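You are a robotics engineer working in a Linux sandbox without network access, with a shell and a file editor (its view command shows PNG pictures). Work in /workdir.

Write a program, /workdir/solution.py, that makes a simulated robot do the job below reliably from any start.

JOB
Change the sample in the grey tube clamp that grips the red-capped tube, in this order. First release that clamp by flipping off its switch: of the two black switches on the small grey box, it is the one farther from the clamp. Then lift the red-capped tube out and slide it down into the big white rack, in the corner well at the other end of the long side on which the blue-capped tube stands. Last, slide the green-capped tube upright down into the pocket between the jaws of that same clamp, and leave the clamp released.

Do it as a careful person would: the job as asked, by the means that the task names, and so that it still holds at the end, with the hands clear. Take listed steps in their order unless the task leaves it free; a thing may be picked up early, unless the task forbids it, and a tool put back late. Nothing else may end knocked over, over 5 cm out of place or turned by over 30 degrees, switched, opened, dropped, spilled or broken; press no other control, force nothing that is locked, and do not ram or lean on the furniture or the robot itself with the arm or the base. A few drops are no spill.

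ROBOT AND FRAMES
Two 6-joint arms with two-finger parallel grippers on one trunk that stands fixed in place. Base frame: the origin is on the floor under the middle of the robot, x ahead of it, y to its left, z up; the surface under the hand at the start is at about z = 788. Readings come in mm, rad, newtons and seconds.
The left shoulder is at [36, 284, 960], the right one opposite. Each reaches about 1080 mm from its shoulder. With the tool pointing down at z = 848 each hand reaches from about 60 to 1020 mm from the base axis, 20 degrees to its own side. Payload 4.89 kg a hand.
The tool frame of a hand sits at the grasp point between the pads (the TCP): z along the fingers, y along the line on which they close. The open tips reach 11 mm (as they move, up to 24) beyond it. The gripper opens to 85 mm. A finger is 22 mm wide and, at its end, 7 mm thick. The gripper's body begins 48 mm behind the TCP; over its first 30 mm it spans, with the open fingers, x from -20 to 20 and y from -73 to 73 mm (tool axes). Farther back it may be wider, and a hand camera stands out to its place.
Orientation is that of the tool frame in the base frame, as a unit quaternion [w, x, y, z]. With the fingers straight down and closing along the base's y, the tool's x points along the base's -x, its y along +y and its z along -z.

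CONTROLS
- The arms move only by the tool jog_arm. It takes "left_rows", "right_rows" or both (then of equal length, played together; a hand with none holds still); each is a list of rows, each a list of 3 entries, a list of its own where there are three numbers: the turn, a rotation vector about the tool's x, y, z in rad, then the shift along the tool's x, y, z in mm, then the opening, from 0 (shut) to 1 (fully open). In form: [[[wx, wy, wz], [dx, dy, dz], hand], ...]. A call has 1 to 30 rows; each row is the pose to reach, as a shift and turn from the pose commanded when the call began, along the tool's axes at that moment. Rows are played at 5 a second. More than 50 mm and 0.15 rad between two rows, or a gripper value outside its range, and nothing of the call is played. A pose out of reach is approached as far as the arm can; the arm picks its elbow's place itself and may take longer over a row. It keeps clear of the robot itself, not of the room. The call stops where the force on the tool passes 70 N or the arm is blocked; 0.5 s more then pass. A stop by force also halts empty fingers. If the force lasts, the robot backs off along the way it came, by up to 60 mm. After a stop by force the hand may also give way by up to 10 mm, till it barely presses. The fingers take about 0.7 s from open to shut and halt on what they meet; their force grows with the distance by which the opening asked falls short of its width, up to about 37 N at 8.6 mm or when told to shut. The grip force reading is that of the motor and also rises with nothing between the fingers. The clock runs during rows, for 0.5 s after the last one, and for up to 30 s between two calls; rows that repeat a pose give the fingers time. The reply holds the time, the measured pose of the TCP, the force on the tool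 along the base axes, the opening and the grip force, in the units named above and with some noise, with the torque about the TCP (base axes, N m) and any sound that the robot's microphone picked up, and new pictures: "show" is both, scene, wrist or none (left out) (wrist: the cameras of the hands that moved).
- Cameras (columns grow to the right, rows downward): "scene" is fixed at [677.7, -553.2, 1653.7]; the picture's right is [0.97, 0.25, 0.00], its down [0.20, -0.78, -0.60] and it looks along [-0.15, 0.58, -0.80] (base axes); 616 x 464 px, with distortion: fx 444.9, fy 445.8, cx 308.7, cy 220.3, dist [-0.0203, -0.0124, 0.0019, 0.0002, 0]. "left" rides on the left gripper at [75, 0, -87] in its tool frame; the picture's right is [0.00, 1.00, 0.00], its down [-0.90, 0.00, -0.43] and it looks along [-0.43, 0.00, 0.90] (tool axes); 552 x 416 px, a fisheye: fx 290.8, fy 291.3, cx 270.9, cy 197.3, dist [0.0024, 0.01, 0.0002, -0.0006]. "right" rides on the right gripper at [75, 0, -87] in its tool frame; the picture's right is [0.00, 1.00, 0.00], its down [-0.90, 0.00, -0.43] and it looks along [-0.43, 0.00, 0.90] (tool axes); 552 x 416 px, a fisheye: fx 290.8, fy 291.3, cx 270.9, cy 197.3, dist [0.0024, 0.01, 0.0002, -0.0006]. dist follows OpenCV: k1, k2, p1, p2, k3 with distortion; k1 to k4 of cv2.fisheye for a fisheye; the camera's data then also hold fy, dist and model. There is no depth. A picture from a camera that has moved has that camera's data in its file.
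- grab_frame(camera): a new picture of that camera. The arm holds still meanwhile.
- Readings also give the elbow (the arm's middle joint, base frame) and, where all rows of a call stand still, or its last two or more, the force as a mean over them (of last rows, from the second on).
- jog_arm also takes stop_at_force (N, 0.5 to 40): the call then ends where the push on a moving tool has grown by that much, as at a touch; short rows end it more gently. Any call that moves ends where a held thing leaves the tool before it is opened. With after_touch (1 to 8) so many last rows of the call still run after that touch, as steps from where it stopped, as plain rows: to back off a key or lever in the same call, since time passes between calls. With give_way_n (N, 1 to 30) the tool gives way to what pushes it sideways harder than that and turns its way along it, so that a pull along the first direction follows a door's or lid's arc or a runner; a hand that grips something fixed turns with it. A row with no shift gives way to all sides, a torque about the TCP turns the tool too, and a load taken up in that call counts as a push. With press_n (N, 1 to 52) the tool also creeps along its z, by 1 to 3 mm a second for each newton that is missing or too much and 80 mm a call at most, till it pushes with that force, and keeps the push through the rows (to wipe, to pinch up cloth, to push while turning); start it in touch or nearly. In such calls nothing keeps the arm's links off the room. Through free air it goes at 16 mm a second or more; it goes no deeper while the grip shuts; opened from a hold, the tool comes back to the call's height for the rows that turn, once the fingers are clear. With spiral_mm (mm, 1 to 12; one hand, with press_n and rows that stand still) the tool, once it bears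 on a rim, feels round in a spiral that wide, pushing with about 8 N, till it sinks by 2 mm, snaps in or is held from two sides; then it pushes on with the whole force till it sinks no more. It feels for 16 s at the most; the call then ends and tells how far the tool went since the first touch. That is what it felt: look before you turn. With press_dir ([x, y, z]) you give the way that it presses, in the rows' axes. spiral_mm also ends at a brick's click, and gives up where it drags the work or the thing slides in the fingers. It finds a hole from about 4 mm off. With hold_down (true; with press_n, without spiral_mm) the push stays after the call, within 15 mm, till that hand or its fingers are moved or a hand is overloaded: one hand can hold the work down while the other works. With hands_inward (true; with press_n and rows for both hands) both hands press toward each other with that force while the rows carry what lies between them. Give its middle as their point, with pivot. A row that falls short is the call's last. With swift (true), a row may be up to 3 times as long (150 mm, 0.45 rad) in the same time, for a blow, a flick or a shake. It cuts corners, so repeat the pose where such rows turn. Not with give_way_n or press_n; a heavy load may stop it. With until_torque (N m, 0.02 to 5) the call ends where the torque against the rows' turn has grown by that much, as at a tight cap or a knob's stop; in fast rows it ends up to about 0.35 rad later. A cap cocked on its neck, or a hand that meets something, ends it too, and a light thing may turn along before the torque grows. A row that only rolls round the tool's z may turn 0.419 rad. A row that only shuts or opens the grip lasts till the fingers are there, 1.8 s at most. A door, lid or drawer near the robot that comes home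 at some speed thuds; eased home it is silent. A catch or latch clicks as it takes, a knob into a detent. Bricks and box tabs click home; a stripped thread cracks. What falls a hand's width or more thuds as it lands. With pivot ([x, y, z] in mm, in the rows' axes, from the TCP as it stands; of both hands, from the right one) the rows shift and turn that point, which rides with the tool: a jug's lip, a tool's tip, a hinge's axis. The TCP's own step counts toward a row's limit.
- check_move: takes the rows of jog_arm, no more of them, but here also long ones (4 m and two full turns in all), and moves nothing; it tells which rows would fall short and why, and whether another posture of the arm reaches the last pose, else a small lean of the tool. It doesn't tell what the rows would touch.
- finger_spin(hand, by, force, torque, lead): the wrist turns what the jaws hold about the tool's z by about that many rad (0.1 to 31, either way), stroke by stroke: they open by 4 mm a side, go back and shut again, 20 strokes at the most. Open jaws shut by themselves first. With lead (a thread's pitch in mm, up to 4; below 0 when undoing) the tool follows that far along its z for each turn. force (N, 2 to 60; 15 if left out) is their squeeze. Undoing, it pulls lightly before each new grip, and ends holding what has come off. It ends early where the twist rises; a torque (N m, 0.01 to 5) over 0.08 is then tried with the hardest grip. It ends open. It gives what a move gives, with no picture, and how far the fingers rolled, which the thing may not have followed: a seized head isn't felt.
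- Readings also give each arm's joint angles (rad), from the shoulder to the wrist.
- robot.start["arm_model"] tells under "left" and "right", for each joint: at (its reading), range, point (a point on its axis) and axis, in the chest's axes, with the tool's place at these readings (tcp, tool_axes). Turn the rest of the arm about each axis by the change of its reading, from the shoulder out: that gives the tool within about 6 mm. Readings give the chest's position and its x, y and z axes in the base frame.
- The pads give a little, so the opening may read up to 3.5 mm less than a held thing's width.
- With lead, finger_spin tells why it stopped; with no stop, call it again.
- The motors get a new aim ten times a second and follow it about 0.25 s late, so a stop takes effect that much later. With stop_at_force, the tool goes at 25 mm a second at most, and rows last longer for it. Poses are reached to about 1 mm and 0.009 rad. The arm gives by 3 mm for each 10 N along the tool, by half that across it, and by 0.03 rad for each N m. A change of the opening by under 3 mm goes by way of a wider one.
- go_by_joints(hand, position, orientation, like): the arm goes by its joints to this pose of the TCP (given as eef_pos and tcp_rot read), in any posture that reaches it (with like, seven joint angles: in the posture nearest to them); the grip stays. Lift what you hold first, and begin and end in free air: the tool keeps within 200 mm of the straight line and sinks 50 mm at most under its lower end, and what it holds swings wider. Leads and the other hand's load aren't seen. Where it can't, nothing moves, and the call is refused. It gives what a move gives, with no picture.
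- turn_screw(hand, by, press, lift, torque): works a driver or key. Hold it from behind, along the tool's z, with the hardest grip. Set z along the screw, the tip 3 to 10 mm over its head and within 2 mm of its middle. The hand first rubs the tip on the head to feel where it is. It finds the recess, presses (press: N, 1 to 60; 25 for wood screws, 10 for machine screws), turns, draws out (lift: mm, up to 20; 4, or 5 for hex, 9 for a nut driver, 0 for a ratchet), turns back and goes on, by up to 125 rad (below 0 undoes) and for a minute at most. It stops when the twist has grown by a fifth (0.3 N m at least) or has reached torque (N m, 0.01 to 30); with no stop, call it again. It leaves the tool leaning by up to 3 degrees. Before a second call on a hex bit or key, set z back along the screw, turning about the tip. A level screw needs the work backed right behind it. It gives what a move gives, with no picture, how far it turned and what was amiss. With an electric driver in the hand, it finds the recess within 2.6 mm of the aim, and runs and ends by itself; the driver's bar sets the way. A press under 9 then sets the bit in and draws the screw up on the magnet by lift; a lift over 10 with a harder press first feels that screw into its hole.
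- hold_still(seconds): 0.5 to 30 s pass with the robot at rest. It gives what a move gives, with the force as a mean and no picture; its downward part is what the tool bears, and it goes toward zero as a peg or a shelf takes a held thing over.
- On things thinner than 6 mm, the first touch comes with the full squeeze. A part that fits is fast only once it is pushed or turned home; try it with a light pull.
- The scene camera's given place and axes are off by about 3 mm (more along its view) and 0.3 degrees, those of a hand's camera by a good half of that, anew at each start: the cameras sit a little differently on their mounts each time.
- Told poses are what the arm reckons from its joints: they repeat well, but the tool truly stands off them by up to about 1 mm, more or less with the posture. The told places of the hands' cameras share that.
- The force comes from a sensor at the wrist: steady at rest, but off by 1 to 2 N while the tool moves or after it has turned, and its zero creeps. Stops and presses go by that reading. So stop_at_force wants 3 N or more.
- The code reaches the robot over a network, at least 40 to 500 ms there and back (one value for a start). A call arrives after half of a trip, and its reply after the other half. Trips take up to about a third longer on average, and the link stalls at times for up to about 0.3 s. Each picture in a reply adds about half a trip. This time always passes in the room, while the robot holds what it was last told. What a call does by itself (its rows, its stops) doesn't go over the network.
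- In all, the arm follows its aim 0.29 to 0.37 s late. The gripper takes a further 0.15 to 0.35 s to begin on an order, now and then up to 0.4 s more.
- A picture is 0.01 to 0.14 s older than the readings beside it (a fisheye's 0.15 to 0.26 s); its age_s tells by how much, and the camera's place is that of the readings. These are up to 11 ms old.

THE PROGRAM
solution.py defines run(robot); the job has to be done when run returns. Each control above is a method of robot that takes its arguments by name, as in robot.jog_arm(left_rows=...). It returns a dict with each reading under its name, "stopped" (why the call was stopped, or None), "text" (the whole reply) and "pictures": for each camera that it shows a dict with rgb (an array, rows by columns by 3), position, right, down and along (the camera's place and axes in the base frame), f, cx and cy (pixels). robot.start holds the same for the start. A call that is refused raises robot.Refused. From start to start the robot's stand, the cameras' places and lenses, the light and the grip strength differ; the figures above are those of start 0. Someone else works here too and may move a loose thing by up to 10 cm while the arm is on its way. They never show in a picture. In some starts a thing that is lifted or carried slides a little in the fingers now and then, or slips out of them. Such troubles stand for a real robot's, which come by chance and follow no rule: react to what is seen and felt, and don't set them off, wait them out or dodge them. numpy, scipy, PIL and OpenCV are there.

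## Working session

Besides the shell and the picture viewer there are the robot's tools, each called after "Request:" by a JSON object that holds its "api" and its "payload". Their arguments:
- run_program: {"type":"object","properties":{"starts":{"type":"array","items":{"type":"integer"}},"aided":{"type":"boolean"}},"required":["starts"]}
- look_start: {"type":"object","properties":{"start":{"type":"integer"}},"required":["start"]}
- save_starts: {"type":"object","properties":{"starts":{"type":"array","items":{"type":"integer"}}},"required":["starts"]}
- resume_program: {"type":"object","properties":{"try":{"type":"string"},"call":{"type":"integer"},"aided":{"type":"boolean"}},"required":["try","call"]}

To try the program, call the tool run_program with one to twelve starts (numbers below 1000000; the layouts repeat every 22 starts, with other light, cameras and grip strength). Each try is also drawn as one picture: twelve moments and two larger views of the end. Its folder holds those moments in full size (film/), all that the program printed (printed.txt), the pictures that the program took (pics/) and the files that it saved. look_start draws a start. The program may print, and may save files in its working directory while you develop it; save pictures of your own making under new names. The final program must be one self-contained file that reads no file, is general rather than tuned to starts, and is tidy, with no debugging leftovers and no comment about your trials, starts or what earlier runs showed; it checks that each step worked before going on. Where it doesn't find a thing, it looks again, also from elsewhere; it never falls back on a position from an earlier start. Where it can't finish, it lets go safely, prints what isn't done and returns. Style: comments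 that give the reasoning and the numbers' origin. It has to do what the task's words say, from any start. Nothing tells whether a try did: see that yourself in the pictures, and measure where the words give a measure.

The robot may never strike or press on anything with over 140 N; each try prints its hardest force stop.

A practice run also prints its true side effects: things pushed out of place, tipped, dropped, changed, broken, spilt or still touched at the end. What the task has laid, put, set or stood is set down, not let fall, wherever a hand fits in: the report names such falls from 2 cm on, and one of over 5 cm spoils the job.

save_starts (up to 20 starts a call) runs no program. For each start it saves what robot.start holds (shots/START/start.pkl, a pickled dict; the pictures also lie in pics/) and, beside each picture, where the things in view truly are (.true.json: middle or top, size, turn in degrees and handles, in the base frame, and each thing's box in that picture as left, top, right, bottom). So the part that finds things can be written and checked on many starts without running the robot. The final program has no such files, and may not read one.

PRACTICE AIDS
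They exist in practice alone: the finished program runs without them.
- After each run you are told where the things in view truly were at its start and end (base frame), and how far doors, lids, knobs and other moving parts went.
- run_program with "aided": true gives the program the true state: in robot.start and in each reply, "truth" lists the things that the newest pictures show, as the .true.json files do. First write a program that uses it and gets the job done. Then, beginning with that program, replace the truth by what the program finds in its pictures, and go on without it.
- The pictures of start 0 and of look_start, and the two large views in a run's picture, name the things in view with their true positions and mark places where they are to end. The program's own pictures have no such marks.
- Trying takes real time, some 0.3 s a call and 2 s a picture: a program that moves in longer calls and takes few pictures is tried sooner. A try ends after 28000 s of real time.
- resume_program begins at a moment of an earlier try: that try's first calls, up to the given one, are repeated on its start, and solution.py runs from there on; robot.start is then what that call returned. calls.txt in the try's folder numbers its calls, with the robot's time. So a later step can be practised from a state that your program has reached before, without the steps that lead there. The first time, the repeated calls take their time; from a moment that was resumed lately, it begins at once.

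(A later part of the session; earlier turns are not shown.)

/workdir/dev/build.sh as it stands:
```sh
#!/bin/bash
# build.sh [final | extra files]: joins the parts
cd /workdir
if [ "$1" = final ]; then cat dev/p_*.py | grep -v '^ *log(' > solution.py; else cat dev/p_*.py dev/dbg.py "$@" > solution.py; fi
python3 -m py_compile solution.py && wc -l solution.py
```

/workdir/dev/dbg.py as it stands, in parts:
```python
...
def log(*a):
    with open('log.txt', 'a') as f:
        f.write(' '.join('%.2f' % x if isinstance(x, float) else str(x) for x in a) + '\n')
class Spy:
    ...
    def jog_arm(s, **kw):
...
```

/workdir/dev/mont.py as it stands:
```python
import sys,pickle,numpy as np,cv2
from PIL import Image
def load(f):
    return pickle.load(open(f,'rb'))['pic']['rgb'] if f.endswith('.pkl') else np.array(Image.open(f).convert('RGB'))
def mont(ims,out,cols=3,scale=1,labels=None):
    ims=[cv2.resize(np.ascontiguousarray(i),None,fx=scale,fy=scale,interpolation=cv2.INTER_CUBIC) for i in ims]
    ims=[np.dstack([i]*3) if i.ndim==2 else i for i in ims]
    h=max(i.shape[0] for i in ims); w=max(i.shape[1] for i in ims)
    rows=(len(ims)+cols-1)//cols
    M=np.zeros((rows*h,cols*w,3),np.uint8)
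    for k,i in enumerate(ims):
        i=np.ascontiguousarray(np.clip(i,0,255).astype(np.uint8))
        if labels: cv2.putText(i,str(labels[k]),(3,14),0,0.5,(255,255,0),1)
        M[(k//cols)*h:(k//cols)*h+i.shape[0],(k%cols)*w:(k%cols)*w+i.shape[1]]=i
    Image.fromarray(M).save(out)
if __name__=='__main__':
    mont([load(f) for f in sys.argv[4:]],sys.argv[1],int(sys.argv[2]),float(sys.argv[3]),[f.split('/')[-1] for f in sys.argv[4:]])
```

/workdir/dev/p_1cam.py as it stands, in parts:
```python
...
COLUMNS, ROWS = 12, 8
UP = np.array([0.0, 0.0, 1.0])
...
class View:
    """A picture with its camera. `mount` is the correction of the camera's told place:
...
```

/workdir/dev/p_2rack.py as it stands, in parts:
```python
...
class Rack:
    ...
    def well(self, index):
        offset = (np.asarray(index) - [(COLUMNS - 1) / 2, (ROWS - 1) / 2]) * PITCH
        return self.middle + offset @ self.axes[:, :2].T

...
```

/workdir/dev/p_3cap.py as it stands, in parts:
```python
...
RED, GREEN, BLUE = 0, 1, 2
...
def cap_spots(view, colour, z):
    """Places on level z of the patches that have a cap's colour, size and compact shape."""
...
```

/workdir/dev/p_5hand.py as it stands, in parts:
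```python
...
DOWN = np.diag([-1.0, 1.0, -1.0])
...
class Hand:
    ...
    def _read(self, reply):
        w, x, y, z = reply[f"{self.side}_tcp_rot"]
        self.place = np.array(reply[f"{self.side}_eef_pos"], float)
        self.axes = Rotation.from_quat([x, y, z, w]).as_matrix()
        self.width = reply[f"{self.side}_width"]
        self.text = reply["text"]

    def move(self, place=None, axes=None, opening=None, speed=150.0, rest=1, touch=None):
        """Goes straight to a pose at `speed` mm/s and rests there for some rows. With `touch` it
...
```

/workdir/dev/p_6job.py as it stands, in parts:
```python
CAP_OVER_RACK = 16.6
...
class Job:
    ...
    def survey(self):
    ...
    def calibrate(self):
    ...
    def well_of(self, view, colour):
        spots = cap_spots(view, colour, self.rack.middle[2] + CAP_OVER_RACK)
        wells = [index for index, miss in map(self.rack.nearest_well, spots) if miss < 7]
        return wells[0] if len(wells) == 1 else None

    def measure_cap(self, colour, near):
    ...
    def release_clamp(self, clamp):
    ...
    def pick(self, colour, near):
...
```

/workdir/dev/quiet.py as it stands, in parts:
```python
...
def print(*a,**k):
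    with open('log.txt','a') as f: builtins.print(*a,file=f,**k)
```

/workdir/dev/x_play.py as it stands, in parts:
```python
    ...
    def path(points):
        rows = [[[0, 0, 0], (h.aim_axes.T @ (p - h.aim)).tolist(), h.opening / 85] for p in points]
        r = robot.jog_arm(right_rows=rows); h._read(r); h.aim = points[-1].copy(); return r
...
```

Request:
{"api": "run_program", "payload": {"starts": [18,19,20,21,122,345,1001,2777,31415,500123]}}

```text
start 18: the program ran to its end; ended at 133 s after 61 calls; force stops 0; side effects: none; picture: runs/012_start18/film.png
truly, at the start (base frame, mm): tube clamp switch middle [511.0, 211.0, 824.0], turned to 24.0 degrees (shut 0.0, open 24.0); sample tube middle [687.0, -312.0, 837.0], turned -108.0 degrees; rack well A12 top [682.0, -233.0, 805.0], turned -90.0 degrees; sample tube middle [753.0, -115.0, 833.0], turned -90.0 degrees; tube clamp pocket top [688.0, -312.0, 804.0], turned -90.0 degrees; tube cap middle [687.0, -312.0, 861.0], turned -108.0 degrees; clamp jaw middle [699.0, -300.0, 837.0], slid to 4.4 (shut 0.0, open 7.0); clamp jaw middle [699.0, -323.0, 837.0], slid to 4.5 (shut 0.0, open 7.0); tube cap middle [753.0, -115.0, 857.0], turned -90.0 degrees; fresh tip middle [680.0, -529.0, 878.0], turned -90.0 degrees; fresh tip middle [689.0, -529.0, 878.0], turned -90.0 degrees; fresh tip middle [698.0, -529.0, 878.0], turned -90.0 degrees; fresh tip middle [680.0, -538.0, 878.0], turned -90.0 degrees; fresh tip middle [707.0, -529.0, 878.0], turned -90.0 degrees; fresh tip middle [689.0, -538.0, 878.0], turned -90.0 degrees; large well block middle [711.0, -440.0, 808.0], turned -90.0 degrees
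truly, at the end (base frame, mm): tube clamp switch middle [509.0, 211.0, 824.0], turned to -0.0 degrees (shut 0.0, open 24.0); sample tube middle [683.0, -233.0, 833.0], turned -108.0 degrees; rack well A12 top [682.0, -233.0, 805.0], turned -90.0 degrees; sample tube middle [688.0, -311.0, 832.0], turned -90.0 degrees; tube clamp pocket top [688.0, -312.0, 804.0], turned -90.0 degrees; tube cap middle [688.0, -311.0, 856.0], turned -90.0 degrees; tube cap middle [683.0, -233.0, 857.0], turned -108.0 degrees; clamp jaw middle [699.0, -296.0, 837.0], slid to -0.0 (shut 0.0, open 7.0); clamp jaw middle [699.0, -327.0, 837.0], slid to -0.0 (shut 0.0, open 7.0); large well block middle [711.0, -440.0, 808.0], turned -90.0 degrees; fresh tip middle [689.0, -529.0, 878.0], turned -90.0 degrees; fresh tip middle [680.0, -529.0, 878.0], turned -90.0 degrees; fresh tip middle [698.0, -529.0, 878.0], turned -90.0 degrees; fresh tip middle [707.0, -529.0, 878.0], turned -90.0 degrees; fresh tip middle [716.0, -529.0, 878.0], turned -90.0 degrees; fresh tip middle [725.0, -529.0, 878.0], turned -90.0 degrees
truly, parts that move: tube clamp switch turns from 0 (shut) to 24 (open) degrees: 24 at the start, -0 to 24 on the way, -0 at the end; clamp jaw slides from 0 (shut) to 7 (open) mm: 4.4 at the start, -0 to 4.7 on the way, -0 at the end; side clamp jaw slides from 0 (shut) to 7 (open) mm: -0 at the start, -0 to -0 on the way, -0 at the end; side clamp switch turns from 0 (shut) to 24 (open) degrees: -0 at the start, -0 to -0 on the way, -0 at the end; warmer switch turns from 0 (shut) to 24 (open) degrees: -0 at the start, -0 to -0 on the way, -0 at the end; warmer dial turns from 0 (shut) to 180 (open) degrees: -0 at the start, -0 to -0 on the way, -0 at the end

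start 19: the program ran to its end; ended at 125 s after 58 calls; force stops 0; side effects: none; picture: runs/012_start19/film.png
truly, at the start (base frame, mm): tube clamp switch middle [511.0, 211.0, 824.0], turned to 24.0 degrees (shut 0.0, open 24.0); sample tube middle [687.0, -312.0, 837.0], turned -108.0 degrees; rack well A12 top [682.0, -233.0, 805.0], turned -90.0 degrees; sample tube middle [753.0, -115.0, 833.0], turned -90.0 degrees; tube clamp pocket top [688.0, -312.0, 804.0], turned -90.0 degrees; side clamp switch middle [509.0, 169.0, 824.0], turned to -0.0 degrees (shut 0.0, open 24.0); warmer switch middle [582.0, 295.0, 837.0], turned to -0.0 degrees (shut 0.0, open 24.0); warmer dial middle [583.0, 349.0, 845.0], turned to -0.0 degrees (shut 0.0, open 180.0); fresh tip middle [680.0, -529.0, 878.0], turned -90.0 degrees; fresh tip middle [689.0, -529.0, 878.0], turned -90.0 degrees; fresh tip middle [680.0, -538.0, 878.0], turned -90.0 degrees; fresh tip middle [698.0, -529.0, 878.0], turned -90.0 degrees; fresh tip middle [689.0, -538.0, 878.0], turned -90.0 degrees; block warmer middle [637.0, 323.0, 830.0], turned -90.0 degrees; fresh tip middle [707.0, -529.0, 878.0], turned -90.0 degrees; tube cap middle [683.0, 26.0, 857.0], turned -90.0 degrees
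truly, at the end (base frame, mm): tube clamp switch middle [509.0, 211.0, 824.0], turned to -0.0 degrees (shut 0.0, open 24.0); sample tube middle [683.0, -234.0, 833.0], turned -108.0 degrees; rack well A12 top [682.0, -233.0, 805.0], turned -90.0 degrees; sample tube middle [687.0, -312.0, 832.0], turned -90.0 degrees; tube clamp pocket top [688.0, -312.0, 804.0], turned -90.0 degrees; tube cap middle [687.0, -312.0, 856.0], turned -90.0 degrees; tube cap middle [683.0, -234.0, 857.0], turned -108.0 degrees; clamp jaw middle [699.0, -296.0, 837.0], slid to -0.0 (shut 0.0, open 7.0); clamp jaw middle [699.0, -327.0, 837.0], slid to -0.0 (shut 0.0, open 7.0); large well block middle [711.0, -440.0, 808.0], turned -90.0 degrees; fresh tip middle [689.0, -529.0, 878.0], turned -90.0 degrees; fresh tip middle [680.0, -529.0, 878.0], turned -90.0 degrees; fresh tip middle [698.0, -529.0, 878.0], turned -90.0 degrees; fresh tip middle [707.0, -529.0, 878.0], turned -90.0 degrees; fresh tip middle [716.0, -529.0, 878.0], turned -90.0 degrees; fresh tip middle [725.0, -529.0, 878.0], turned -90.0 degrees
truly, parts that move: tube clamp switch turns from 0 (shut) to 24 (open) degrees: 24 at the start, -0 to 24 on the way, -0 at the end; side clamp switch turns from 0 (shut) to 24 (open) degrees: -0 at the start, -0 to -0 on the way, -0 at the end; warmer switch turns from 0 (shut) to 24 (open) degrees: -0 at the start, -0 to -0 on the way, -0 at the end; warmer dial turns from 0 (shut) to 180 (open) degrees: -0 at the start, -0 to -0 on the way, -0 at the end; clamp jaw slides from 0 (shut) to 7 (open) mm: 4.6 at the start, -0 to 4.7 on the way, -0 at the end; side clamp jaw slides from 0 (shut) to 7 (open) mm: -0 at the start, -0 to -0 on the way, -0 at the end

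start 20: the program ran to its end; ended at 122 s after 57 calls; force stops 0; side effects: none; picture: runs/012_start20/film.png
truly, at the start (base frame, mm): tube clamp switch middle [511.0, 211.0, 824.0], turned to 24.0 degrees (shut 0.0, open 24.0); sample tube middle [687.0, -312.0, 837.0], turned -108.0 degrees; rack well A12 top [682.0, -233.0, 805.0], turned -90.0 degrees; sample tube middle [753.0, -115.0, 833.0], turned -90.0 degrees; tube clamp pocket top [688.0, -312.0, 804.0], turned -90.0 degrees; tube cap middle [687.0, -312.0, 861.0], turned -108.0 degrees; clamp jaw middle [699.0, -300.0, 837.0], slid to 4.4 (shut 0.0, open 7.0); clamp jaw middle [699.0, -323.0, 837.0], slid to 4.4 (shut 0.0, open 7.0); fresh tip middle [680.0, -529.0, 878.0], turned -90.0 degrees; fresh tip middle [689.0, -529.0, 878.0], turned -90.0 degrees; side clamp switch middle [509.0, 169.0, 824.0], turned to -0.0 degrees (shut 0.0, open 24.0); fresh tip middle [680.0, -538.0, 878.0], turned -90.0 degrees; fresh tip middle [698.0, -529.0, 878.0], turned -90.0 degrees; fresh tip middle [689.0, -538.0, 878.0], turned -90.0 degrees; fresh tip middle [707.0, -529.0, 878.0], turned -90.0 degrees; fresh tip middle [698.0, -538.0, 878.0], turned -90.0 degrees
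truly, at the end (base frame, mm): tube clamp switch middle [509.0, 211.0, 824.0], turned to -0.0 degrees (shut 0.0, open 24.0); sample tube middle [683.0, -234.0, 833.0], turned -107.0 degrees; rack well A12 top [682.0, -233.0, 805.0], turned -90.0 degrees; sample tube middle [687.0, -312.0, 832.0], turned -90.0 degrees; tube clamp pocket top [688.0, -312.0, 804.0], turned -90.0 degrees; tube cap middle [687.0, -312.0, 856.0], turned -90.0 degrees; tube cap middle [683.0, -234.0, 857.0], turned -107.0 degrees; clamp jaw middle [699.0, -327.0, 837.0], slid to -0.0 (shut 0.0, open 7.0); clamp jaw middle [699.0, -296.0, 837.0], slid to -0.0 (shut 0.0, open 7.0); large well block middle [711.0, -440.0, 808.0], turned -90.0 degrees; fresh tip middle [689.0, -529.0, 878.0], turned -90.0 degrees; fresh tip middle [680.0, -529.0, 878.0], turned -90.0 degrees; fresh tip middle [698.0, -529.0, 878.0], turned -90.0 degrees; fresh tip middle [707.0, -529.0, 878.0], turned -90.0 degrees; fresh tip middle [716.0, -529.0, 878.0], turned -90.0 degrees; fresh tip middle [725.0, -529.0, 878.0], turned -90.0 degrees
truly, parts that move: tube clamp switch turns from 0 (shut) to 24 (open) degrees: 24 at the start, -0 to 24 on the way, -0 at the end; clamp jaw slides from 0 (shut) to 7 (open) mm: 4.4 at the start, -0 to 4.6 on the way, -0 at the end; side clamp switch turns from 0 (shut) to 24 (open) degrees: -0 at the start, -0 to -0 on the way, -0 at the end; side clamp jaw slides from 0 (shut) to 7 (open) mm: -0 at the start, -0 to -0 on the way, -0 at the end; warmer switch turns from 0 (shut) to 24 (open) degrees: -0 at the start, -0 to -0 on the way, -0 at the end; warmer dial turns from 0 (shut) to 180 (open) degrees: -0 at the start, -0 to -0 on the way, -0 at the end

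start 21: the program ran to its end; ended at 124 s after 61 calls; force stops 0; side effects: none; picture: runs/012_start21/film.png
truly, at the start (base frame, mm): tube clamp switch middle [511.0, 211.0, 824.0], turned to 24.0 degrees (shut 0.0, open 24.0); sample tube middle [687.0, -312.0, 837.0], turned -108.0 degrees; rack well A12 top [682.0, -233.0, 805.0], turned -90.0 degrees; sample tube middle [753.0, -115.0, 833.0], turned -90.0 degrees; tube clamp pocket top [688.0, -312.0, 804.0], turned -90.0 degrees; tube cap middle [687.0, -312.0, 861.0], turned -108.0 degrees; fresh tip middle [680.0, -529.0, 878.0], turned -90.0 degrees; side clamp switch middle [509.0, 169.0, 824.0], turned to -0.0 degrees (shut 0.0, open 24.0); fresh tip middle [689.0, -529.0, 878.0], turned -90.0 degrees; fresh tip middle [698.0, -529.0, 878.0], turned -90.0 degrees; fresh tip middle [707.0, -529.0, 878.0], turned -90.0 degrees; fresh tip middle [680.0, -538.0, 878.0], turned -90.0 degrees; fresh tip middle [689.0, -538.0, 878.0], turned -90.0 degrees; fresh tip middle [716.0, -529.0, 878.0], turned -90.0 degrees; fresh tip middle [698.0, -538.0, 878.0], turned -90.0 degrees; clamp jaw middle [699.0, -323.0, 837.0], slid to 4.4 (shut 0.0, open 7.0)
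truly, at the end (base frame, mm): tube clamp switch middle [509.0, 211.0, 824.0], turned to -0.0 degrees (shut 0.0, open 24.0); sample tube middle [683.0, -234.0, 833.0], turned -109.0 degrees; rack well A12 top [682.0, -233.0, 805.0], turned -90.0 degrees; sample tube middle [688.0, -311.0, 832.0], turned -90.0 degrees; tube clamp pocket top [688.0, -312.0, 804.0], turned -90.0 degrees; tube cap middle [688.0, -311.0, 856.0], turned -90.0 degrees; tube cap middle [683.0, -234.0, 857.0], turned -109.0 degrees; clamp jaw middle [699.0, -296.0, 837.0], slid to -0.0 (shut 0.0, open 7.0); clamp jaw middle [699.0, -327.0, 837.0], slid to -0.0 (shut 0.0, open 7.0); large well block middle [711.0, -440.0, 808.0], turned -90.0 degrees; fresh tip middle [689.0, -529.0, 878.0], turned -90.0 degrees; fresh tip middle [680.0, -529.0, 878.0], turned -90.0 degrees; fresh tip middle [698.0, -529.0, 878.0], turned -90.0 degrees; fresh tip middle [707.0, -529.0, 878.0], turned -90.0 degrees; fresh tip middle [716.0, -529.0, 878.0], turned -90.0 degrees; fresh tip middle [725.0, -529.0, 878.0], turned -90.0 degrees
truly, parts that move: tube clamp switch turns from 0 (shut) to 24 (open) degrees: 24 at the start, -0 to 24 on the way, -0 at the end; side clamp switch turns from 0 (shut) to 24 (open) degrees: -0 at the start, -0 to -0 on the way, -0 at the end; clamp jaw slides from 0 (shut) to 7 (open) mm: 4.4 at the start, -0 to 4.7 on the way, -0 at the end; side clamp jaw slides from 0 (shut) to 7 (open) mm: -0 at the start, -0 to -0 on the way, -0 at the end; warmer switch turns from 0 (shut) to 24 (open) degrees: -0 at the start, -0 to -0 on the way, -0 at the end; warmer dial turns from 0 (shut) to 180 (open) degrees: -0 at the start, -0 to -0 on the way, -0 at the end

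start 122: the program ran to its end; ended at 107 s after 58 calls; force stops 0; side effects: none; picture: runs/012_start122/film.png
truly, at the start (base frame, mm): tube clamp switch middle [511.0, 211.0, 824.0], turned to 24.0 degrees (shut 0.0, open 24.0); sample tube middle [687.0, -312.0, 837.0], turned -108.0 degrees; rack well A12 top [682.0, -233.0, 805.0], turned -90.0 degrees; sample tube middle [753.0, -115.0, 833.0], turned -90.0 degrees; tube clamp pocket top [688.0, -312.0, 804.0], turned -90.0 degrees; warmer switch middle [582.0, 295.0, 837.0], turned to -0.0 degrees (shut 0.0, open 24.0); side clamp switch middle [509.0, 169.0, 824.0], turned to -0.0 degrees (shut 0.0, open 24.0); warmer dial middle [583.0, 349.0, 845.0], turned to -0.0 degrees (shut 0.0, open 180.0); tube cap middle [683.0, 26.0, 857.0], turned -90.0 degrees; tube cap middle [687.0, -312.0, 861.0], turned -108.0 degrees; fresh tip middle [680.0, -529.0, 878.0], turned -90.0 degrees; block warmer middle [637.0, 323.0, 830.0], turned -90.0 degrees; block warmer plug middle [833.0, 300.0, 893.0], turned -90.0 degrees; fresh tip middle [680.0, -538.0, 878.0], turned -90.0 degrees; fresh tip middle [689.0, -529.0, 878.0], turned -90.0 degrees; fresh tip middle [680.0, -547.0, 878.0], turned -90.0 degrees
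truly, at the end (base frame, mm): tube clamp switch middle [509.0, 211.0, 824.0], turned to -0.0 degrees (shut 0.0, open 24.0); sample tube middle [682.0, -233.0, 833.0], turned -108.0 degrees; rack well A12 top [682.0, -233.0, 805.0], turned -90.0 degrees; sample tube middle [687.0, -312.0, 832.0], turned -90.0 degrees; tube clamp pocket top [688.0, -312.0, 804.0], turned -90.0 degrees; tube cap middle [687.0, -312.0, 856.0], turned -90.0 degrees; tube cap middle [682.0, -233.0, 857.0], turned -108.0 degrees; clamp jaw middle [699.0, -327.0, 837.0], slid to -0.0 (shut 0.0, open 7.0); clamp jaw middle [699.0, -296.0, 837.0], slid to -0.0 (shut 0.0, open 7.0); large well block middle [711.0, -440.0, 808.0], turned -90.0 degrees; fresh tip middle [689.0, -529.0, 878.0], turned -90.0 degrees; fresh tip middle [680.0, -529.0, 878.0], turned -90.0 degrees; fresh tip middle [698.0, -529.0, 878.0], turned -90.0 degrees; fresh tip middle [707.0, -529.0, 878.0], turned -90.0 degrees; fresh tip middle [716.0, -529.0, 878.0], turned -90.0 degrees; fresh tip middle [725.0, -529.0, 878.0], turned -90.0 degrees
truly, parts that move: tube clamp switch turns from 0 (shut) to 24 (open) degrees: 24 at the start, -0 to 24 on the way, -0 at the end; warmer switch turns from 0 (shut) to 24 (open) degrees: -0 at the start, -0 to -0 on the way, -0 at the end; side clamp switch turns from 0 (shut) to 24 (open) degrees: -0 at the start, -0 to -0 on the way, -0 at the end; warmer dial turns from 0 (shut) to 180 (open) degrees: -0 at the start, -0 to -0 on the way, -0 at the end; clamp jaw slides from 0 (shut) to 7 (open) mm: 4.4 at the start, -0 to 4.7 on the way, -0 at the end; side clamp jaw slides from 0 (shut) to 7 (open) mm: -0 at the start, -0 to -0 on the way, -0 at the end

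start 345: the program ran to its end; ended at 123 s after 59 calls; force stops 0; side effects: none; picture: runs/012_start345/film.png
truly, at the start (base frame, mm): tube clamp switch middle [511.0, 211.0, 824.0], turned to 24.0 degrees (shut 0.0, open 24.0); sample tube middle [687.0, -312.0, 837.0], turned -108.0 degrees; rack well A12 top [682.0, -233.0, 805.0], turned -90.0 degrees; sample tube middle [753.0, -115.0, 833.0], turned -90.0 degrees; tube clamp pocket top [688.0, -312.0, 804.0], turned -90.0 degrees; tube cap middle [683.0, 26.0, 857.0], turned -90.0 degrees; side clamp switch middle [509.0, 169.0, 824.0], turned to -0.0 degrees (shut 0.0, open 24.0); tube cap middle [687.0, -312.0, 861.0], turned -108.0 degrees; sample tube middle [683.0, 26.0, 833.0], turned -90.0 degrees; clamp jaw middle [699.0, -323.0, 837.0], slid to 4.5 (shut 0.0, open 7.0); fresh tip middle [680.0, -529.0, 878.0], turned -90.0 degrees; clamp jaw middle [699.0, -300.0, 837.0], slid to 4.5 (shut 0.0, open 7.0); fresh tip middle [689.0, -529.0, 878.0], turned -90.0 degrees; fresh tip middle [680.0, -538.0, 878.0], turned -90.0 degrees; fresh tip middle [698.0, -529.0, 878.0], turned -90.0 degrees; fresh tip middle [689.0, -538.0, 878.0], turned -90.0 degrees
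truly, at the end (base frame, mm): tube clamp switch middle [509.0, 211.0, 824.0], turned to -0.0 degrees (shut 0.0, open 24.0); sample tube middle [682.0, -232.0, 833.0], turned -108.0 degrees; rack well A12 top [682.0, -233.0, 805.0], turned -90.0 degrees; sample tube middle [688.0, -312.0, 832.0], turned -90.0 degrees; tube clamp pocket top [688.0, -312.0, 804.0], turned -90.0 degrees; tube cap middle [688.0, -312.0, 856.0], turned -90.0 degrees; tube cap middle [682.0, -232.0, 857.0], turned -108.0 degrees; clamp jaw middle [699.0, -327.0, 837.0], slid to -0.0 (shut 0.0, open 7.0); clamp jaw middle [699.0, -296.0, 837.0], slid to -0.0 (shut 0.0, open 7.0); large well block middle [711.0, -440.0, 808.0], turned -90.0 degrees; fresh tip middle [689.0, -529.0, 878.0], turned -90.0 degrees; fresh tip middle [680.0, -529.0, 878.0], turned -90.0 degrees; fresh tip middle [698.0, -529.0, 878.0], turned -90.0 degrees; fresh tip middle [707.0, -529.0, 878.0], turned -90.0 degrees; fresh tip middle [716.0, -529.0, 878.0], turned -90.0 degrees; fresh tip middle [725.0, -529.0, 878.0], turned -90.0 degrees
truly, parts that move: tube clamp switch turns from 0 (shut) to 24 (open) degrees: 24 at the start, -0 to 24 on the way, -0 at the end; side clamp switch turns from 0 (shut) to 24 (open) degrees: -0 at the start, -0 to -0 on the way, -0 at the end; clamp jaw slides from 0 (shut) to 7 (open) mm: 4.5 at the start, -0 to 4.7 on the way, -0 at the end; side clamp jaw slides from 0 (shut) to 7 (open) mm: -0 at the start, -0 to -0 on the way, -0 at the end; warmer switch turns from 0 (shut) to 24 (open) degrees: -0 at the start, -0 to -0 on the way, -0 at the end; warmer dial turns from 0 (shut) to 180 (open) degrees: -0 at the start, -0 to -0 on the way, -0 at the end

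start 1001: the program ran to its end; ended at 136 s after 59 calls; force stops 0; side effects: none; picture: runs/012_start1001/film.png
truly, at the start (base frame, mm): tube clamp switch middle [511.0, 211.0, 824.0], turned to 24.0 degrees (shut 0.0, open 24.0); sample tube middle [687.0, -312.0, 837.0], turned -108.0 degrees; rack well A12 top [682.0, -233.0, 805.0], turned -90.0 degrees; sample tube middle [753.0, -115.0, 833.0], turned -90.0 degrees; tube clamp pocket top [688.0, -312.0, 804.0], turned -90.0 degrees; tube cap middle [683.0, 26.0, 857.0], turned -90.0 degrees; tube cap middle [687.0, -312.0, 861.0], turned -108.0 degrees; side clamp switch middle [509.0, 169.0, 824.0], turned to -0.0 degrees (shut 0.0, open 24.0); fresh tip middle [680.0, -529.0, 878.0], turned -90.0 degrees; fresh tip middle [689.0, -529.0, 878.0], turned -90.0 degrees; fresh tip middle [680.0, -538.0, 878.0], turned -90.0 degrees; fresh tip middle [698.0, -529.0, 878.0], turned -90.0 degrees; fresh tip middle [689.0, -538.0, 878.0], turned -90.0 degrees; fresh tip middle [680.0, -547.0, 878.0], turned -90.0 degrees; sample tube middle [683.0, 26.0, 833.0], turned -90.0 degrees; fresh tip middle [707.0, -529.0, 878.0], turned -90.0 degrees
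truly, at the end (base frame, mm): tube clamp switch middle [509.0, 211.0, 824.0], turned to -0.0 degrees (shut 0.0, open 24.0); sample tube middle [682.0, -233.0, 833.0], turned -108.0 degrees; rack well A12 top [682.0, -233.0, 805.0], turned -90.0 degrees; sample tube middle [688.0, -312.0, 832.0], turned -90.0 degrees; tube clamp pocket top [688.0, -312.0, 804.0], turned -90.0 degrees; tube cap middle [688.0, -312.0, 856.0], turned -90.0 degrees; tube cap middle [682.0, -233.0, 857.0], turned -108.0 degrees; clamp jaw middle [699.0, -296.0, 837.0], slid to -0.0 (shut 0.0, open 7.0); clamp jaw middle [699.0, -327.0, 837.0], slid to -0.0 (shut 0.0, open 7.0); large well block middle [711.0, -440.0, 808.0], turned -90.0 degrees; fresh tip middle [689.0, -529.0, 878.0], turned -90.0 degrees; fresh tip middle [680.0, -529.0, 878.0], turned -90.0 degrees; fresh tip middle [698.0, -529.0, 878.0], turned -90.0 degrees; fresh tip middle [707.0, -529.0, 878.0], turned -90.0 degrees; fresh tip middle [716.0, -529.0, 878.0], turned -90.0 degrees; fresh tip middle [725.0, -529.0, 878.0], turned -90.0 degrees
truly, parts that move: tube clamp switch turns from 0 (shut) to 24 (open) degrees: 24 at the start, -0 to 24 on the way, -0 at the end; side clamp switch turns from 0 (shut) to 24 (open) degrees: -0 at the start, -0 to -0 on the way, -0 at the end; clamp jaw slides from 0 (shut) to 7 (open) mm: 4.5 at the start, -0 to 4.7 on the way, -0 at the end; side clamp jaw slides from 0 (shut) to 7 (open) mm: -0 at the start, -0 to -0 on the way, -0 at the end; warmer switch turns from 0 (shut) to 24 (open) degrees: -0 at the start, -0 to -0 on the way, -0 at the end; warmer dial turns from 0 (shut) to 180 (open) degrees: -0 at the start, -0 to -0 on the way, -0 at the end

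start 2777: the program ran to its end; ended at 110 s after 61 calls; force stops 0; side effects: none; picture: runs/012_start2777/film.png
truly, at the start (base frame, mm): tube clamp switch middle [511.0, 211.0, 824.0], turned to 24.0 degrees (shut 0.0, open 24.0); sample tube middle [687.0, -312.0, 837.0], turned -108.0 degrees; rack well A12 top [682.0, -233.0, 805.0], turned -90.0 degrees; sample tube middle [753.0, -115.0, 833.0], turned -90.0 degrees; tube clamp pocket top [688.0, -312.0, 804.0], turned -90.0 degrees; side clamp switch middle [509.0, 169.0, 824.0], turned to -0.0 degrees (shut 0.0, open 24.0); warmer switch middle [582.0, 295.0, 837.0], turned to -0.0 degrees (shut 0.0, open 24.0); tube cap middle [683.0, 26.0, 857.0], turned -90.0 degrees; warmer dial middle [583.0, 349.0, 845.0], turned to -0.0 degrees (shut 0.0, open 180.0); tube cap middle [687.0, -312.0, 861.0], turned -108.0 degrees; sample tube middle [683.0, 26.0, 833.0], turned -90.0 degrees; block warmer middle [637.0, 323.0, 830.0], turned -90.0 degrees; blue tube rack middle [475.0, 340.0, 804.0], turned -90.0 degrees; clamp jaw middle [699.0, -300.0, 837.0], slid to 4.4 (shut 0.0, open 7.0); clamp jaw middle [699.0, -323.0, 837.0], slid to 4.4 (shut 0.0, open 7.0); narrow tube rack middle [650.0, -31.0, 820.0], turned -90.0 degrees
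truly, at the end (base frame, mm): tube clamp switch middle [509.0, 211.0, 824.0], turned to -0.0 degrees (shut 0.0, open 24.0); sample tube middle [683.0, -234.0, 833.0], turned -109.0 degrees; rack well A12 top [682.0, -233.0, 805.0], turned -90.0 degrees; sample tube middle [688.0, -312.0, 832.0], turned -90.0 degrees; tube clamp pocket top [688.0, -312.0, 804.0], turned -90.0 degrees; tube cap middle [688.0, -312.0, 856.0], turned -90.0 degrees; tube cap middle [683.0, -234.0, 857.0], turned -109.0 degrees; clamp jaw middle [699.0, -296.0, 837.0], slid to -0.0 (shut 0.0, open 7.0); clamp jaw middle [699.0, -327.0, 837.0], slid to -0.0 (shut 0.0, open 7.0); large well block middle [711.0, -440.0, 808.0], turned -90.0 degrees; fresh tip middle [689.0, -529.0, 878.0], turned -90.0 degrees; fresh tip middle [680.0, -529.0, 878.0], turned -90.0 degrees; fresh tip middle [698.0, -529.0, 878.0], turned -90.0 degrees; fresh tip middle [707.0, -529.0, 878.0], turned -90.0 degrees; fresh tip middle [716.0, -529.0, 878.0], turned -90.0 degrees; fresh tip middle [725.0, -529.0, 878.0], turned -90.0 degrees
truly, parts that move: tube clamp switch turns from 0 (shut) to 24 (open) degrees: 24 at the start, -0 to 24 on the way, -0 at the end; side clamp switch turns from 0 (shut) to 24 (open) degrees: -0 at the start, -0 to -0 on the way, -0 at the end; warmer switch turns from 0 (shut) to 24 (open) degrees: -0 at the start, -0 to -0 on the way, -0 at the end; warmer dial turns from 0 (shut) to 180 (open) degrees: -0 at the start, -0 to -0 on the way, -0 at the end; clamp jaw slides from 0 (shut) to 7 (open) mm: 4.4 at the start, -0 to 4.7 on the way, -0 at the end; side clamp jaw slides from 0 (shut) to 7 (open) mm: -0 at the start, -0 to -0 on the way, -0 at the end

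start 31415: the program ran to its end; ended at 126 s after 59 calls; force stops 0; side effects: none; picture: runs/012_start31415/film.png
truly, at the start (base frame, mm): tube clamp switch middle [511.0, 211.0, 824.0], turned to 24.0 degrees (shut 0.0, open 24.0); sample tube middle [687.0, -312.0, 837.0], turned -108.0 degrees; rack well A12 top [682.0, -233.0, 805.0], turned -90.0 degrees; sample tube middle [753.0, -115.0, 833.0], turned -90.0 degrees; tube clamp pocket top [688.0, -312.0, 804.0], turned -90.0 degrees; tube cap middle [687.0, -312.0, 861.0], turned -108.0 degrees; clamp jaw middle [699.0, -323.0, 837.0], slid to 4.5 (shut 0.0, open 7.0); clamp jaw middle [699.0, -300.0, 837.0], slid to 4.4 (shut 0.0, open 7.0); fresh tip middle [680.0, -529.0, 878.0], turned -90.0 degrees; fresh tip middle [689.0, -529.0, 878.0], turned -90.0 degrees; fresh tip middle [680.0, -538.0, 878.0], turned -90.0 degrees; fresh tip middle [698.0, -529.0, 878.0], turned -90.0 degrees; fresh tip middle [689.0, -538.0, 878.0], turned -90.0 degrees; fresh tip middle [680.0, -547.0, 878.0], turned -90.0 degrees; fresh tip middle [707.0, -529.0, 878.0], turned -90.0 degrees; fresh tip middle [698.0, -538.0, 878.0], turned -90.0 degrees
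truly, at the end (base frame, mm): tube clamp switch middle [509.0, 211.0, 824.0], turned to -0.0 degrees (shut 0.0, open 24.0); sample tube middle [682.0, -234.0, 833.0], turned -108.0 degrees; rack well A12 top [682.0, -233.0, 805.0], turned -90.0 degrees; sample tube middle [688.0, -311.0, 832.0], turned -90.0 degrees; tube clamp pocket top [688.0, -312.0, 804.0], turned -90.0 degrees; tube cap middle [688.0, -311.0, 856.0], turned -90.0 degrees; tube cap middle [682.0, -234.0, 857.0], turned -108.0 degrees; clamp jaw middle [699.0, -327.0, 837.0], slid to -0.0 (shut 0.0, open 7.0); clamp jaw middle [699.0, -296.0, 837.0], slid to -0.0 (shut 0.0, open 7.0); large well block middle [711.0, -440.0, 808.0], turned -90.0 degrees; fresh tip middle [689.0, -529.0, 878.0], turned -90.0 degrees; fresh tip middle [680.0, -529.0, 878.0], turned -90.0 degrees; fresh tip middle [698.0, -529.0, 878.0], turned -90.0 degrees; fresh tip middle [707.0, -529.0, 878.0], turned -90.0 degrees; fresh tip middle [716.0, -529.0, 878.0], turned -90.0 degrees; fresh tip middle [725.0, -529.0, 878.0], turned -90.0 degrees
truly, parts that move: tube clamp switch turns from 0 (shut) to 24 (open) degrees: 24 at the start, -0 to 24 on the way, -0 at the end; clamp jaw slides from 0 (shut) to 7 (open) mm: 4.5 at the start, -0 to 4.7 on the way, -0 at the end; side clamp jaw slides from 0 (shut) to 7 (open) mm: -0 at the start, -0 to -0 on the way, -0 at the end; side clamp switch turns from 0 (shut) to 24 (open) degrees: -0 at the start, -0 to -0 on the way, -0 at the end; warmer switch turns from 0 (shut) to 24 (open) degrees: -0 at the start, -0 to -0 on the way, -0 at the end; warmer dial turns from 0 (shut) to 180 (open) degrees: -0 at the start, -0 to -0 on the way, -0 at the end

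start 500123: the program ran to its end; ended at 112 s after 64 calls; force stops 0; side effects: none; picture: runs/012_start500123/film.png
truly, at the start (base frame, mm): tube clamp switch middle [511.0, 211.0, 824.0], turned to 24.0 degrees (shut 0.0, open 24.0); sample tube middle [687.0, -311.0, 837.0], turned -108.0 degrees; rack well A12 top [682.0, -233.0, 805.0], turned -90.0 degrees; sample tube middle [753.0, -115.0, 833.0], turned -90.0 degrees; tube clamp pocket top [688.0, -312.0, 804.0], turned -90.0 degrees; tube cap middle [687.0, -311.0, 861.0], turned -108.0 degrees; fresh tip middle [680.0, -529.0, 878.0], turned -90.0 degrees; fresh tip middle [689.0, -529.0, 878.0], turned -90.0 degrees; fresh tip middle [698.0, -529.0, 878.0], turned -90.0 degrees; fresh tip middle [680.0, -538.0, 878.0], turned -90.0 degrees; fresh tip middle [689.0, -538.0, 878.0], turned -90.0 degrees; fresh tip middle [707.0, -529.0, 878.0], turned -90.0 degrees; fresh tip middle [698.0, -538.0, 878.0], turned -90.0 degrees; fresh tip middle [716.0, -529.0, 878.0], turned -90.0 degrees; fresh tip middle [680.0, -547.0, 878.0], turned -90.0 degrees; fresh tip middle [707.0, -538.0, 878.0], turned -90.0 degrees
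truly, at the end (base frame, mm): tube clamp switch middle [509.0, 211.0, 824.0], turned to -0.0 degrees (shut 0.0, open 24.0); sample tube middle [683.0, -233.0, 833.0], turned -108.0 degrees; rack well A12 top [682.0, -233.0, 805.0], turned -90.0 degrees; sample tube middle [687.0, -312.0, 832.0], turned -90.0 degrees; tube clamp pocket top [688.0, -312.0, 804.0], turned -90.0 degrees; tube cap middle [687.0, -312.0, 856.0], turned -90.0 degrees; tube cap middle [683.0, -233.0, 857.0], turned -108.0 degrees; clamp jaw middle [699.0, -296.0, 837.0], slid to 0.0 (shut 0.0, open 7.0); clamp jaw middle [699.0, -327.0, 837.0], slid to -0.0 (shut 0.0, open 7.0); large well block middle [711.0, -440.0, 808.0], turned -90.0 degrees; fresh tip middle [689.0, -529.0, 878.0], turned -90.0 degrees; fresh tip middle [680.0, -529.0, 878.0], turned -90.0 degrees; fresh tip middle [698.0, -529.0, 878.0], turned -90.0 degrees; fresh tip middle [707.0, -529.0, 878.0], turned -90.0 degrees; fresh tip middle [716.0, -529.0, 878.0], turned -90.0 degrees; fresh tip middle [725.0, -529.0, 878.0], turned -90.0 degrees
truly, parts that move: tube clamp switch turns from 0 (shut) to 24 (open) degrees: 24 at the start, -0 to 24 on the way, -0 at the end; clamp jaw slides from 0 (shut) to 7 (open) mm: 4.4 at the start, -0 to 4.7 on the way, -0 at the end; side clamp jaw slides from 0 (shut) to 7 (open) mm: -0 at the start, -0 to -0 on the way, -0 at the end; side clamp switch turns from 0 (shut) to 24 (open) degrees: -0 at the start, -0 to -0 on the way, -0 at the end; warmer switch turns from 0 (shut) to 24 (open) degrees: -0 at the start, -0 to -0 on the way, -0 at the end; warmer dial turns from 0 (shut) to 180 (open) degrees: -0 at the start, -0 to -0 on the way, -0 at the end
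```

```bash
cd /workdir; for d in runs/012_start*; do echo $d $(grep -E "^(grip|carried|pecks|seated)" $d/log.txt | tr -s ' ' | sed 's/\[ /[/g' | tr '\n' ';' | sed 's/carried/c/g; s/grip/\n   g/g; s/pecks/p/g; s/seated/s/g'); done; python3 - <<'EOF'
import json,glob
for n in range(40):
    t=json.load(open(glob.glob(f'shots/{n}/pics/*scene.true.json')[0]))
    items=t if isinstance(t,list) else t.get('things',t)
    print(n,[ [round(v) for v in (i.get('top') or i.get('centre'))[:2]] for i in items if 'pocket' in i['name']],end='; ')
EOF
```

```text
runs/012_start1001 g [0.42 0.34 14.34] 18.80 [0.17 0.85 -15. ] 0.20;c 18.80 [1.21 0.39 -16.52] 0.29;p 0 [-0.04 0.4 -6.03];s [0.16 0.4 -35.33]; g [0.06 0.07 14.94] 19.20 [0.92 0.56 -16.13] 0.30;c 19.20 [1.1 0.96 -16.19] 0.28;p 0 [-0. 0.14 -6.12];s [0.5 0.84 -18.12];
runs/012_start122 g [0.08 -0.15 14.49] 18.40 [0.83 -0.4 -15.94] 0.30;c 18.40 [1.55 -0.72 -16.43] 0.23;p 0 [-0.17 -0.56 -6.42];s [0.43 -0.06 -35.32]; g [-0.23 0.15 14. ] 19.20 [1.43 -0.55 -15.48] 0.30;c 19.20 [1.45 -0.5 -15.38] 0.18;p 0 [-0.35 -0.58 -5.85];s [-0.25 -0.08 -17.75];
runs/012_start18 g [-0.22 0.19 14.33] 18.50 [1.01 0.41 -15.86] 0.23;c 18.50 [1.55 0.62 -16.05] 0.32;p 0 [0.38 0.58 -6.67];s [0.68 0.28 -35.67]; g [-0. -0.55 14.17] 19.10 [1.34 0.56 -15.7 ] 0.28;c 19.10 [1.47 0.44 -15.6 ] 0.27;p 0 [-0.46 -0.13 -5.81];s [-0.56 -0.13 -18.11];
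runs/012_start19 g [-0.32 0.09 13.88] 18.90 [1.99 0.92 -15.94] 0.20;c 18.90 [2.08 1.17 -16.47] 0.25;p 0 [0.51 0.3 -5.95];s [0.21 0. -34.45]; g [0.08 -0.4 14. ] 19.10 [1.13 1.23 -15.65] 0.19;c 19.10 [0.54 1.14 -14.83] 0.13;p 0 [-0.04 -0.07 -6.38];s [-0.04 0.03 -18.08];
runs/012_start20 g [0.11 0.26 13.78] 18.40 [1.31 0.48 -15.44] 0.20;c 18.40 [2.04 0.07 -17.47] 0.46;p 0 [-0.15 -0.58 -5.85];s [0.05 -0.48 -34.65]; g [0.47 0.23 14.21] 19.20 [0.76 0.11 -15.42] 0.28;c 19.20 [1.02 0.32 -15.84] 0.18;p 0 [0.01 -0.14 -6.16];s [-0.19 -0.44 -18.66];
runs/012_start21 g [0.46 -0.03 14.77] 18.40 [0.51 1.21 -16. ] 0.27;c 18.40 [1.13 1.2 -17. ] 0.25;p 0 [-0.45 0.06 -5.41];s [-0.15 -0.24 -35.41]; g [0. -0.14 14.11] 19.10 [1.4 0.72 -15.59] 0.21;c 19.10 [1.04 1.14 -15.16] 0.21;p 0 [-0.06 0.53 -5.49];s [-0.16 0.33 -17.99];
runs/012_start2777 g [-0.29 -0.04 13.83] 18.30 [1.79 0.46 -16.21] 0.22;c 18.30 [2.15 0.1 -16.48] 0.24;p 0 [-0.12 -0.39 -6.26];s [0.18 -0.49 -34.86]; g [0.56 0.21 14.11] 19.20 [0.95 0.39 -15.87] 0.28;c 19.20 [0.78 0.38 -16.15] 0.26;p 0 [-0.38 0.23 -6.08];s [0.02 -0.27 -17.88];
runs/012_start31415 g [-0.24 0.55 14.04] 18.50 [1.45 -0.37 -15.82] 0.14;c 18.50 [1.88 -0.56 -16.52] 0.34;p 0 [-0.52 -0.1 -5.89];s [-0.42 -0.4 -35.19]; g [0.2 -0.36 14.15] 19.20 [1.07 -0.37 -15.38] 0.32;c 19.20 [0.77 -0.46 -15.51] 0.26;p 0 [-0.2 -0.42 -5.47];s [0.3 0.08 -17.97];
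runs/012_start345 g [0.02 -0.48 14.52] 18.80 [1.32 -0.42 -16.19] 0.26;c 18.80 [2.01 -0.3 -17.06] 0.31;p 0 [0.15 -0.64 -6.12];s [0.15 -0.04 -34.82]; g [0.14 -0.16 14.26] 19.30 [0.7 -0.75 -15.19] 0.25;c 19.30 [0.7 -0.49 -15.26] 0.18;p 0 [-0.11 -0.12 -5.73];s [-0.11 -0.22 -17.83];
runs/012_start500123 g [0.17 -0.2 13.87] 18.40 [1.11 0.1 -15.23] 0.21;c 18.40 [1.82 0.19 -16.93] 0.29;p 1 [0.96 0.2 -6.2 ];s [0.96 0.1 -35.3 ]; g [-0.95 -0.14 14.27] 19.30 [1.89 0.11 -15.03] 0.32;c 19.30 [2.56 0.1 -16.14] 0.37;p 0 [-0.28 -0.17 -6.52];s [0.32 0.13 -17.32];
0 [[738, -312]]; 1 [[688, -262]]; 2 [[688, -312]]; 3 [[738, -312]]; 4 [[688, -261]]; 5 [[688, -312]]; 6 [[738, -312]]; 7 [[688, -262]]; 8 [[688, -312]]; 9 [[738, -312]]; 10 [[688, -262]]; 11 [[688, -312]]; 12 [[688, -312]]; 13 [[688, -312]]; 14 [[688, -312]]; 15 [[688, -312]]; 16 [[688, -312]]; 17 [[688, -312]]; 18 [[688, -312]]; 19 [[688, -312]]; 20 [[688, -312]]; 21 [[688, -312]]; 22 [[738, -312]]; 23 [[688, -262]]; 24 [[688, -312]]; 25 [[738, -312]]; 26 [[688, -262]]; 27 [[688, -312]]; 28 [[738, -312]]; 29 [[688, -262]]; 30 [[688, -312]]; 31 [[738, -312]]; 32 [[688, -262]]; 33 [[688, -312]]; 34 [[688, -312]]; 35 [[688, -312]]; 36 [[688, -312]]; 37 [[688, -312]]; 38 [[688, -312]]; 39 [[688, -312]]; 
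```

```bash
cd /workdir && python3 - <<'EOF'
import sys,glob; sys.path.insert(0,'dev')
from mont import *
ims=[]
for s in (18,19,122):
    fs=sorted(glob.glob(f'runs/012_start{s}/pics/*_right.png'))
    print([f[-13:-10] for f in fs])
    for k in (10,11,17):
        ims.append(load(fs[k])[170:330,191:351])
mont(ims,'/tmp/m.png',3,2.4)
EOF
```

```text
['000', '003', '005', '008', '011', '014', '016', '019', '021', '034', '036', '040', '045', '055', '058', '060', '063', '066', '070', '078']
['000', '003', '005', '008', '011', '013', '016', '018', '031', '033', '038', '042', '050', '052', '055', '058', '061', '066', '073']
['000', '003', '005', '008', '011', '013', '016', '018', '030', '033', '036', '040', '048', '050', '052', '055', '059', '064', '071']
```

View /tmp/m.png

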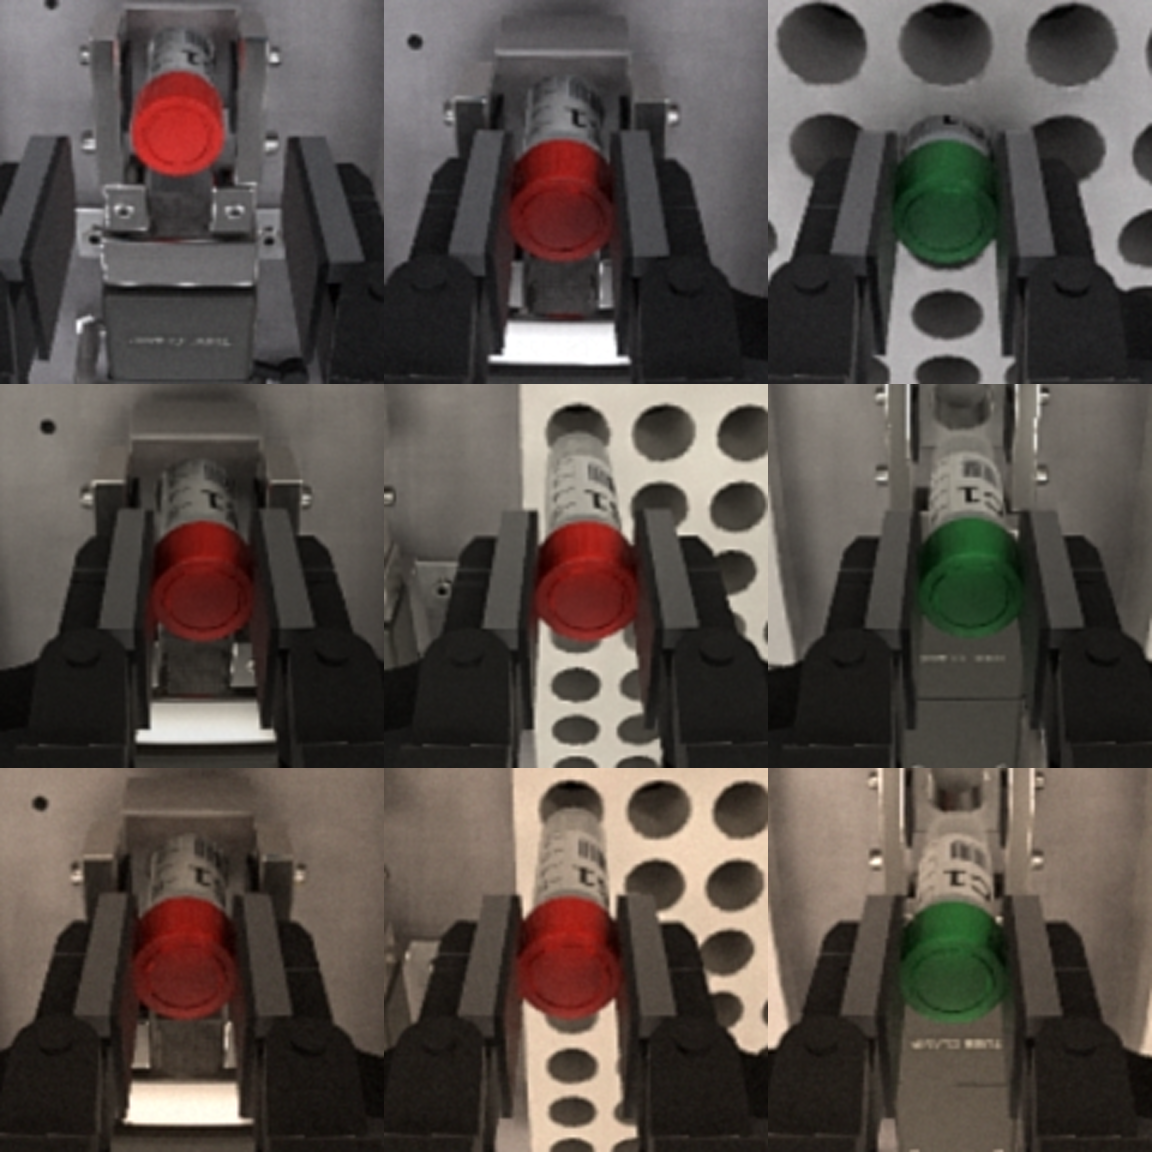

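```bash
cd /workdir; cat > dev/x_drop.py <<'EOF'

import pickle
def _run(robot):
    job = Job(robot); job.survey(); job.calibrate(); hand = job.hand
    rng = np.random.default_rng(int(hand.home.sum() * 10))
    blue, green = (job.well_of(job.views[0], colour) for colour in (BLUE, GREEN))
    goal = np.array([0 if blue[0] >= COLUMNS / 2 else COLUMNS - 1, blue[1]])
    red = min(cap_spots(job.views[0], RED, job.rack.middle[2] + 21), key=lambda s: np.linalg.norm(s - job.rack.middle))
    red = job.measure_cap(RED, red)
    job.release_clamp(red)
    for colour, a, b in ((RED, red - 5 * UP, job.rack.well(goal)), (GREEN, job.rack.well(green) + CAP_OVER_RACK * UP, red)):
        job.pick(colour, a)
        hand.move(hand.aim - 3 * UP)
        f = rng.uniform(0.05, 1.0)
        d = (b - a) * [1, 1, 0]; n = int(np.linalg.norm(d) / 12)
        rows = [[[0, 0, 0], (DOWN.T @ d * k / n).tolist(), 0.0 if k < f * n - 2 else 0.3] for k in range(1, n + 1)]
        r = robot.jog_arm(right_rows=rows + rows[-1:] * 4); hand._read(r); hand.aim = hand.aim + d
        hand.move(hand.aim + [60, 0, 90], opening=85, rest=3)
        r = robot.grab_frame(camera="right")
        caps = [t for t in r["truth"] if t["name"] == "tube cap"]
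        log("drop", colour, f, [(t["name"], t["centre"], t["tilt"]) for t in r["truth"] if t["name"] in ("tube cap", "sample tube")])
        spots = cap_spots(View(r["pictures"]["right"], hand.mount), colour, 830)
        log("spots", spots)
        pickle.dump(dict(pic=r["pictures"]["right"], truth=r["truth"], mount=hand.mount), open(f"d{colour}_far.pkl", "wb"))
        if not spots: continue
        s = min(spots, key=lambda s: np.linalg.norm(s - a))
        c = np.array(min(caps, key=lambda t: np.linalg.norm(t["centre"] - s))["centre"])
        for k, o in enumerate([(75, 0), (0, 0), (140, 0), (75, 70), (75, -70)]):
            hand.move(np.r_[c[:2] + o, 925], rest=2)
            r = robot.grab_frame(camera="right")
            pickle.dump(dict(pic=r["pictures"]["right"], truth=r["truth"], mount=hand.mount, cap=c), open(f"d{colour}_{k}.pkl", "wb"))
EOF
dev/build.sh dev/x_drop.py
```

```text
669 solution.py
```

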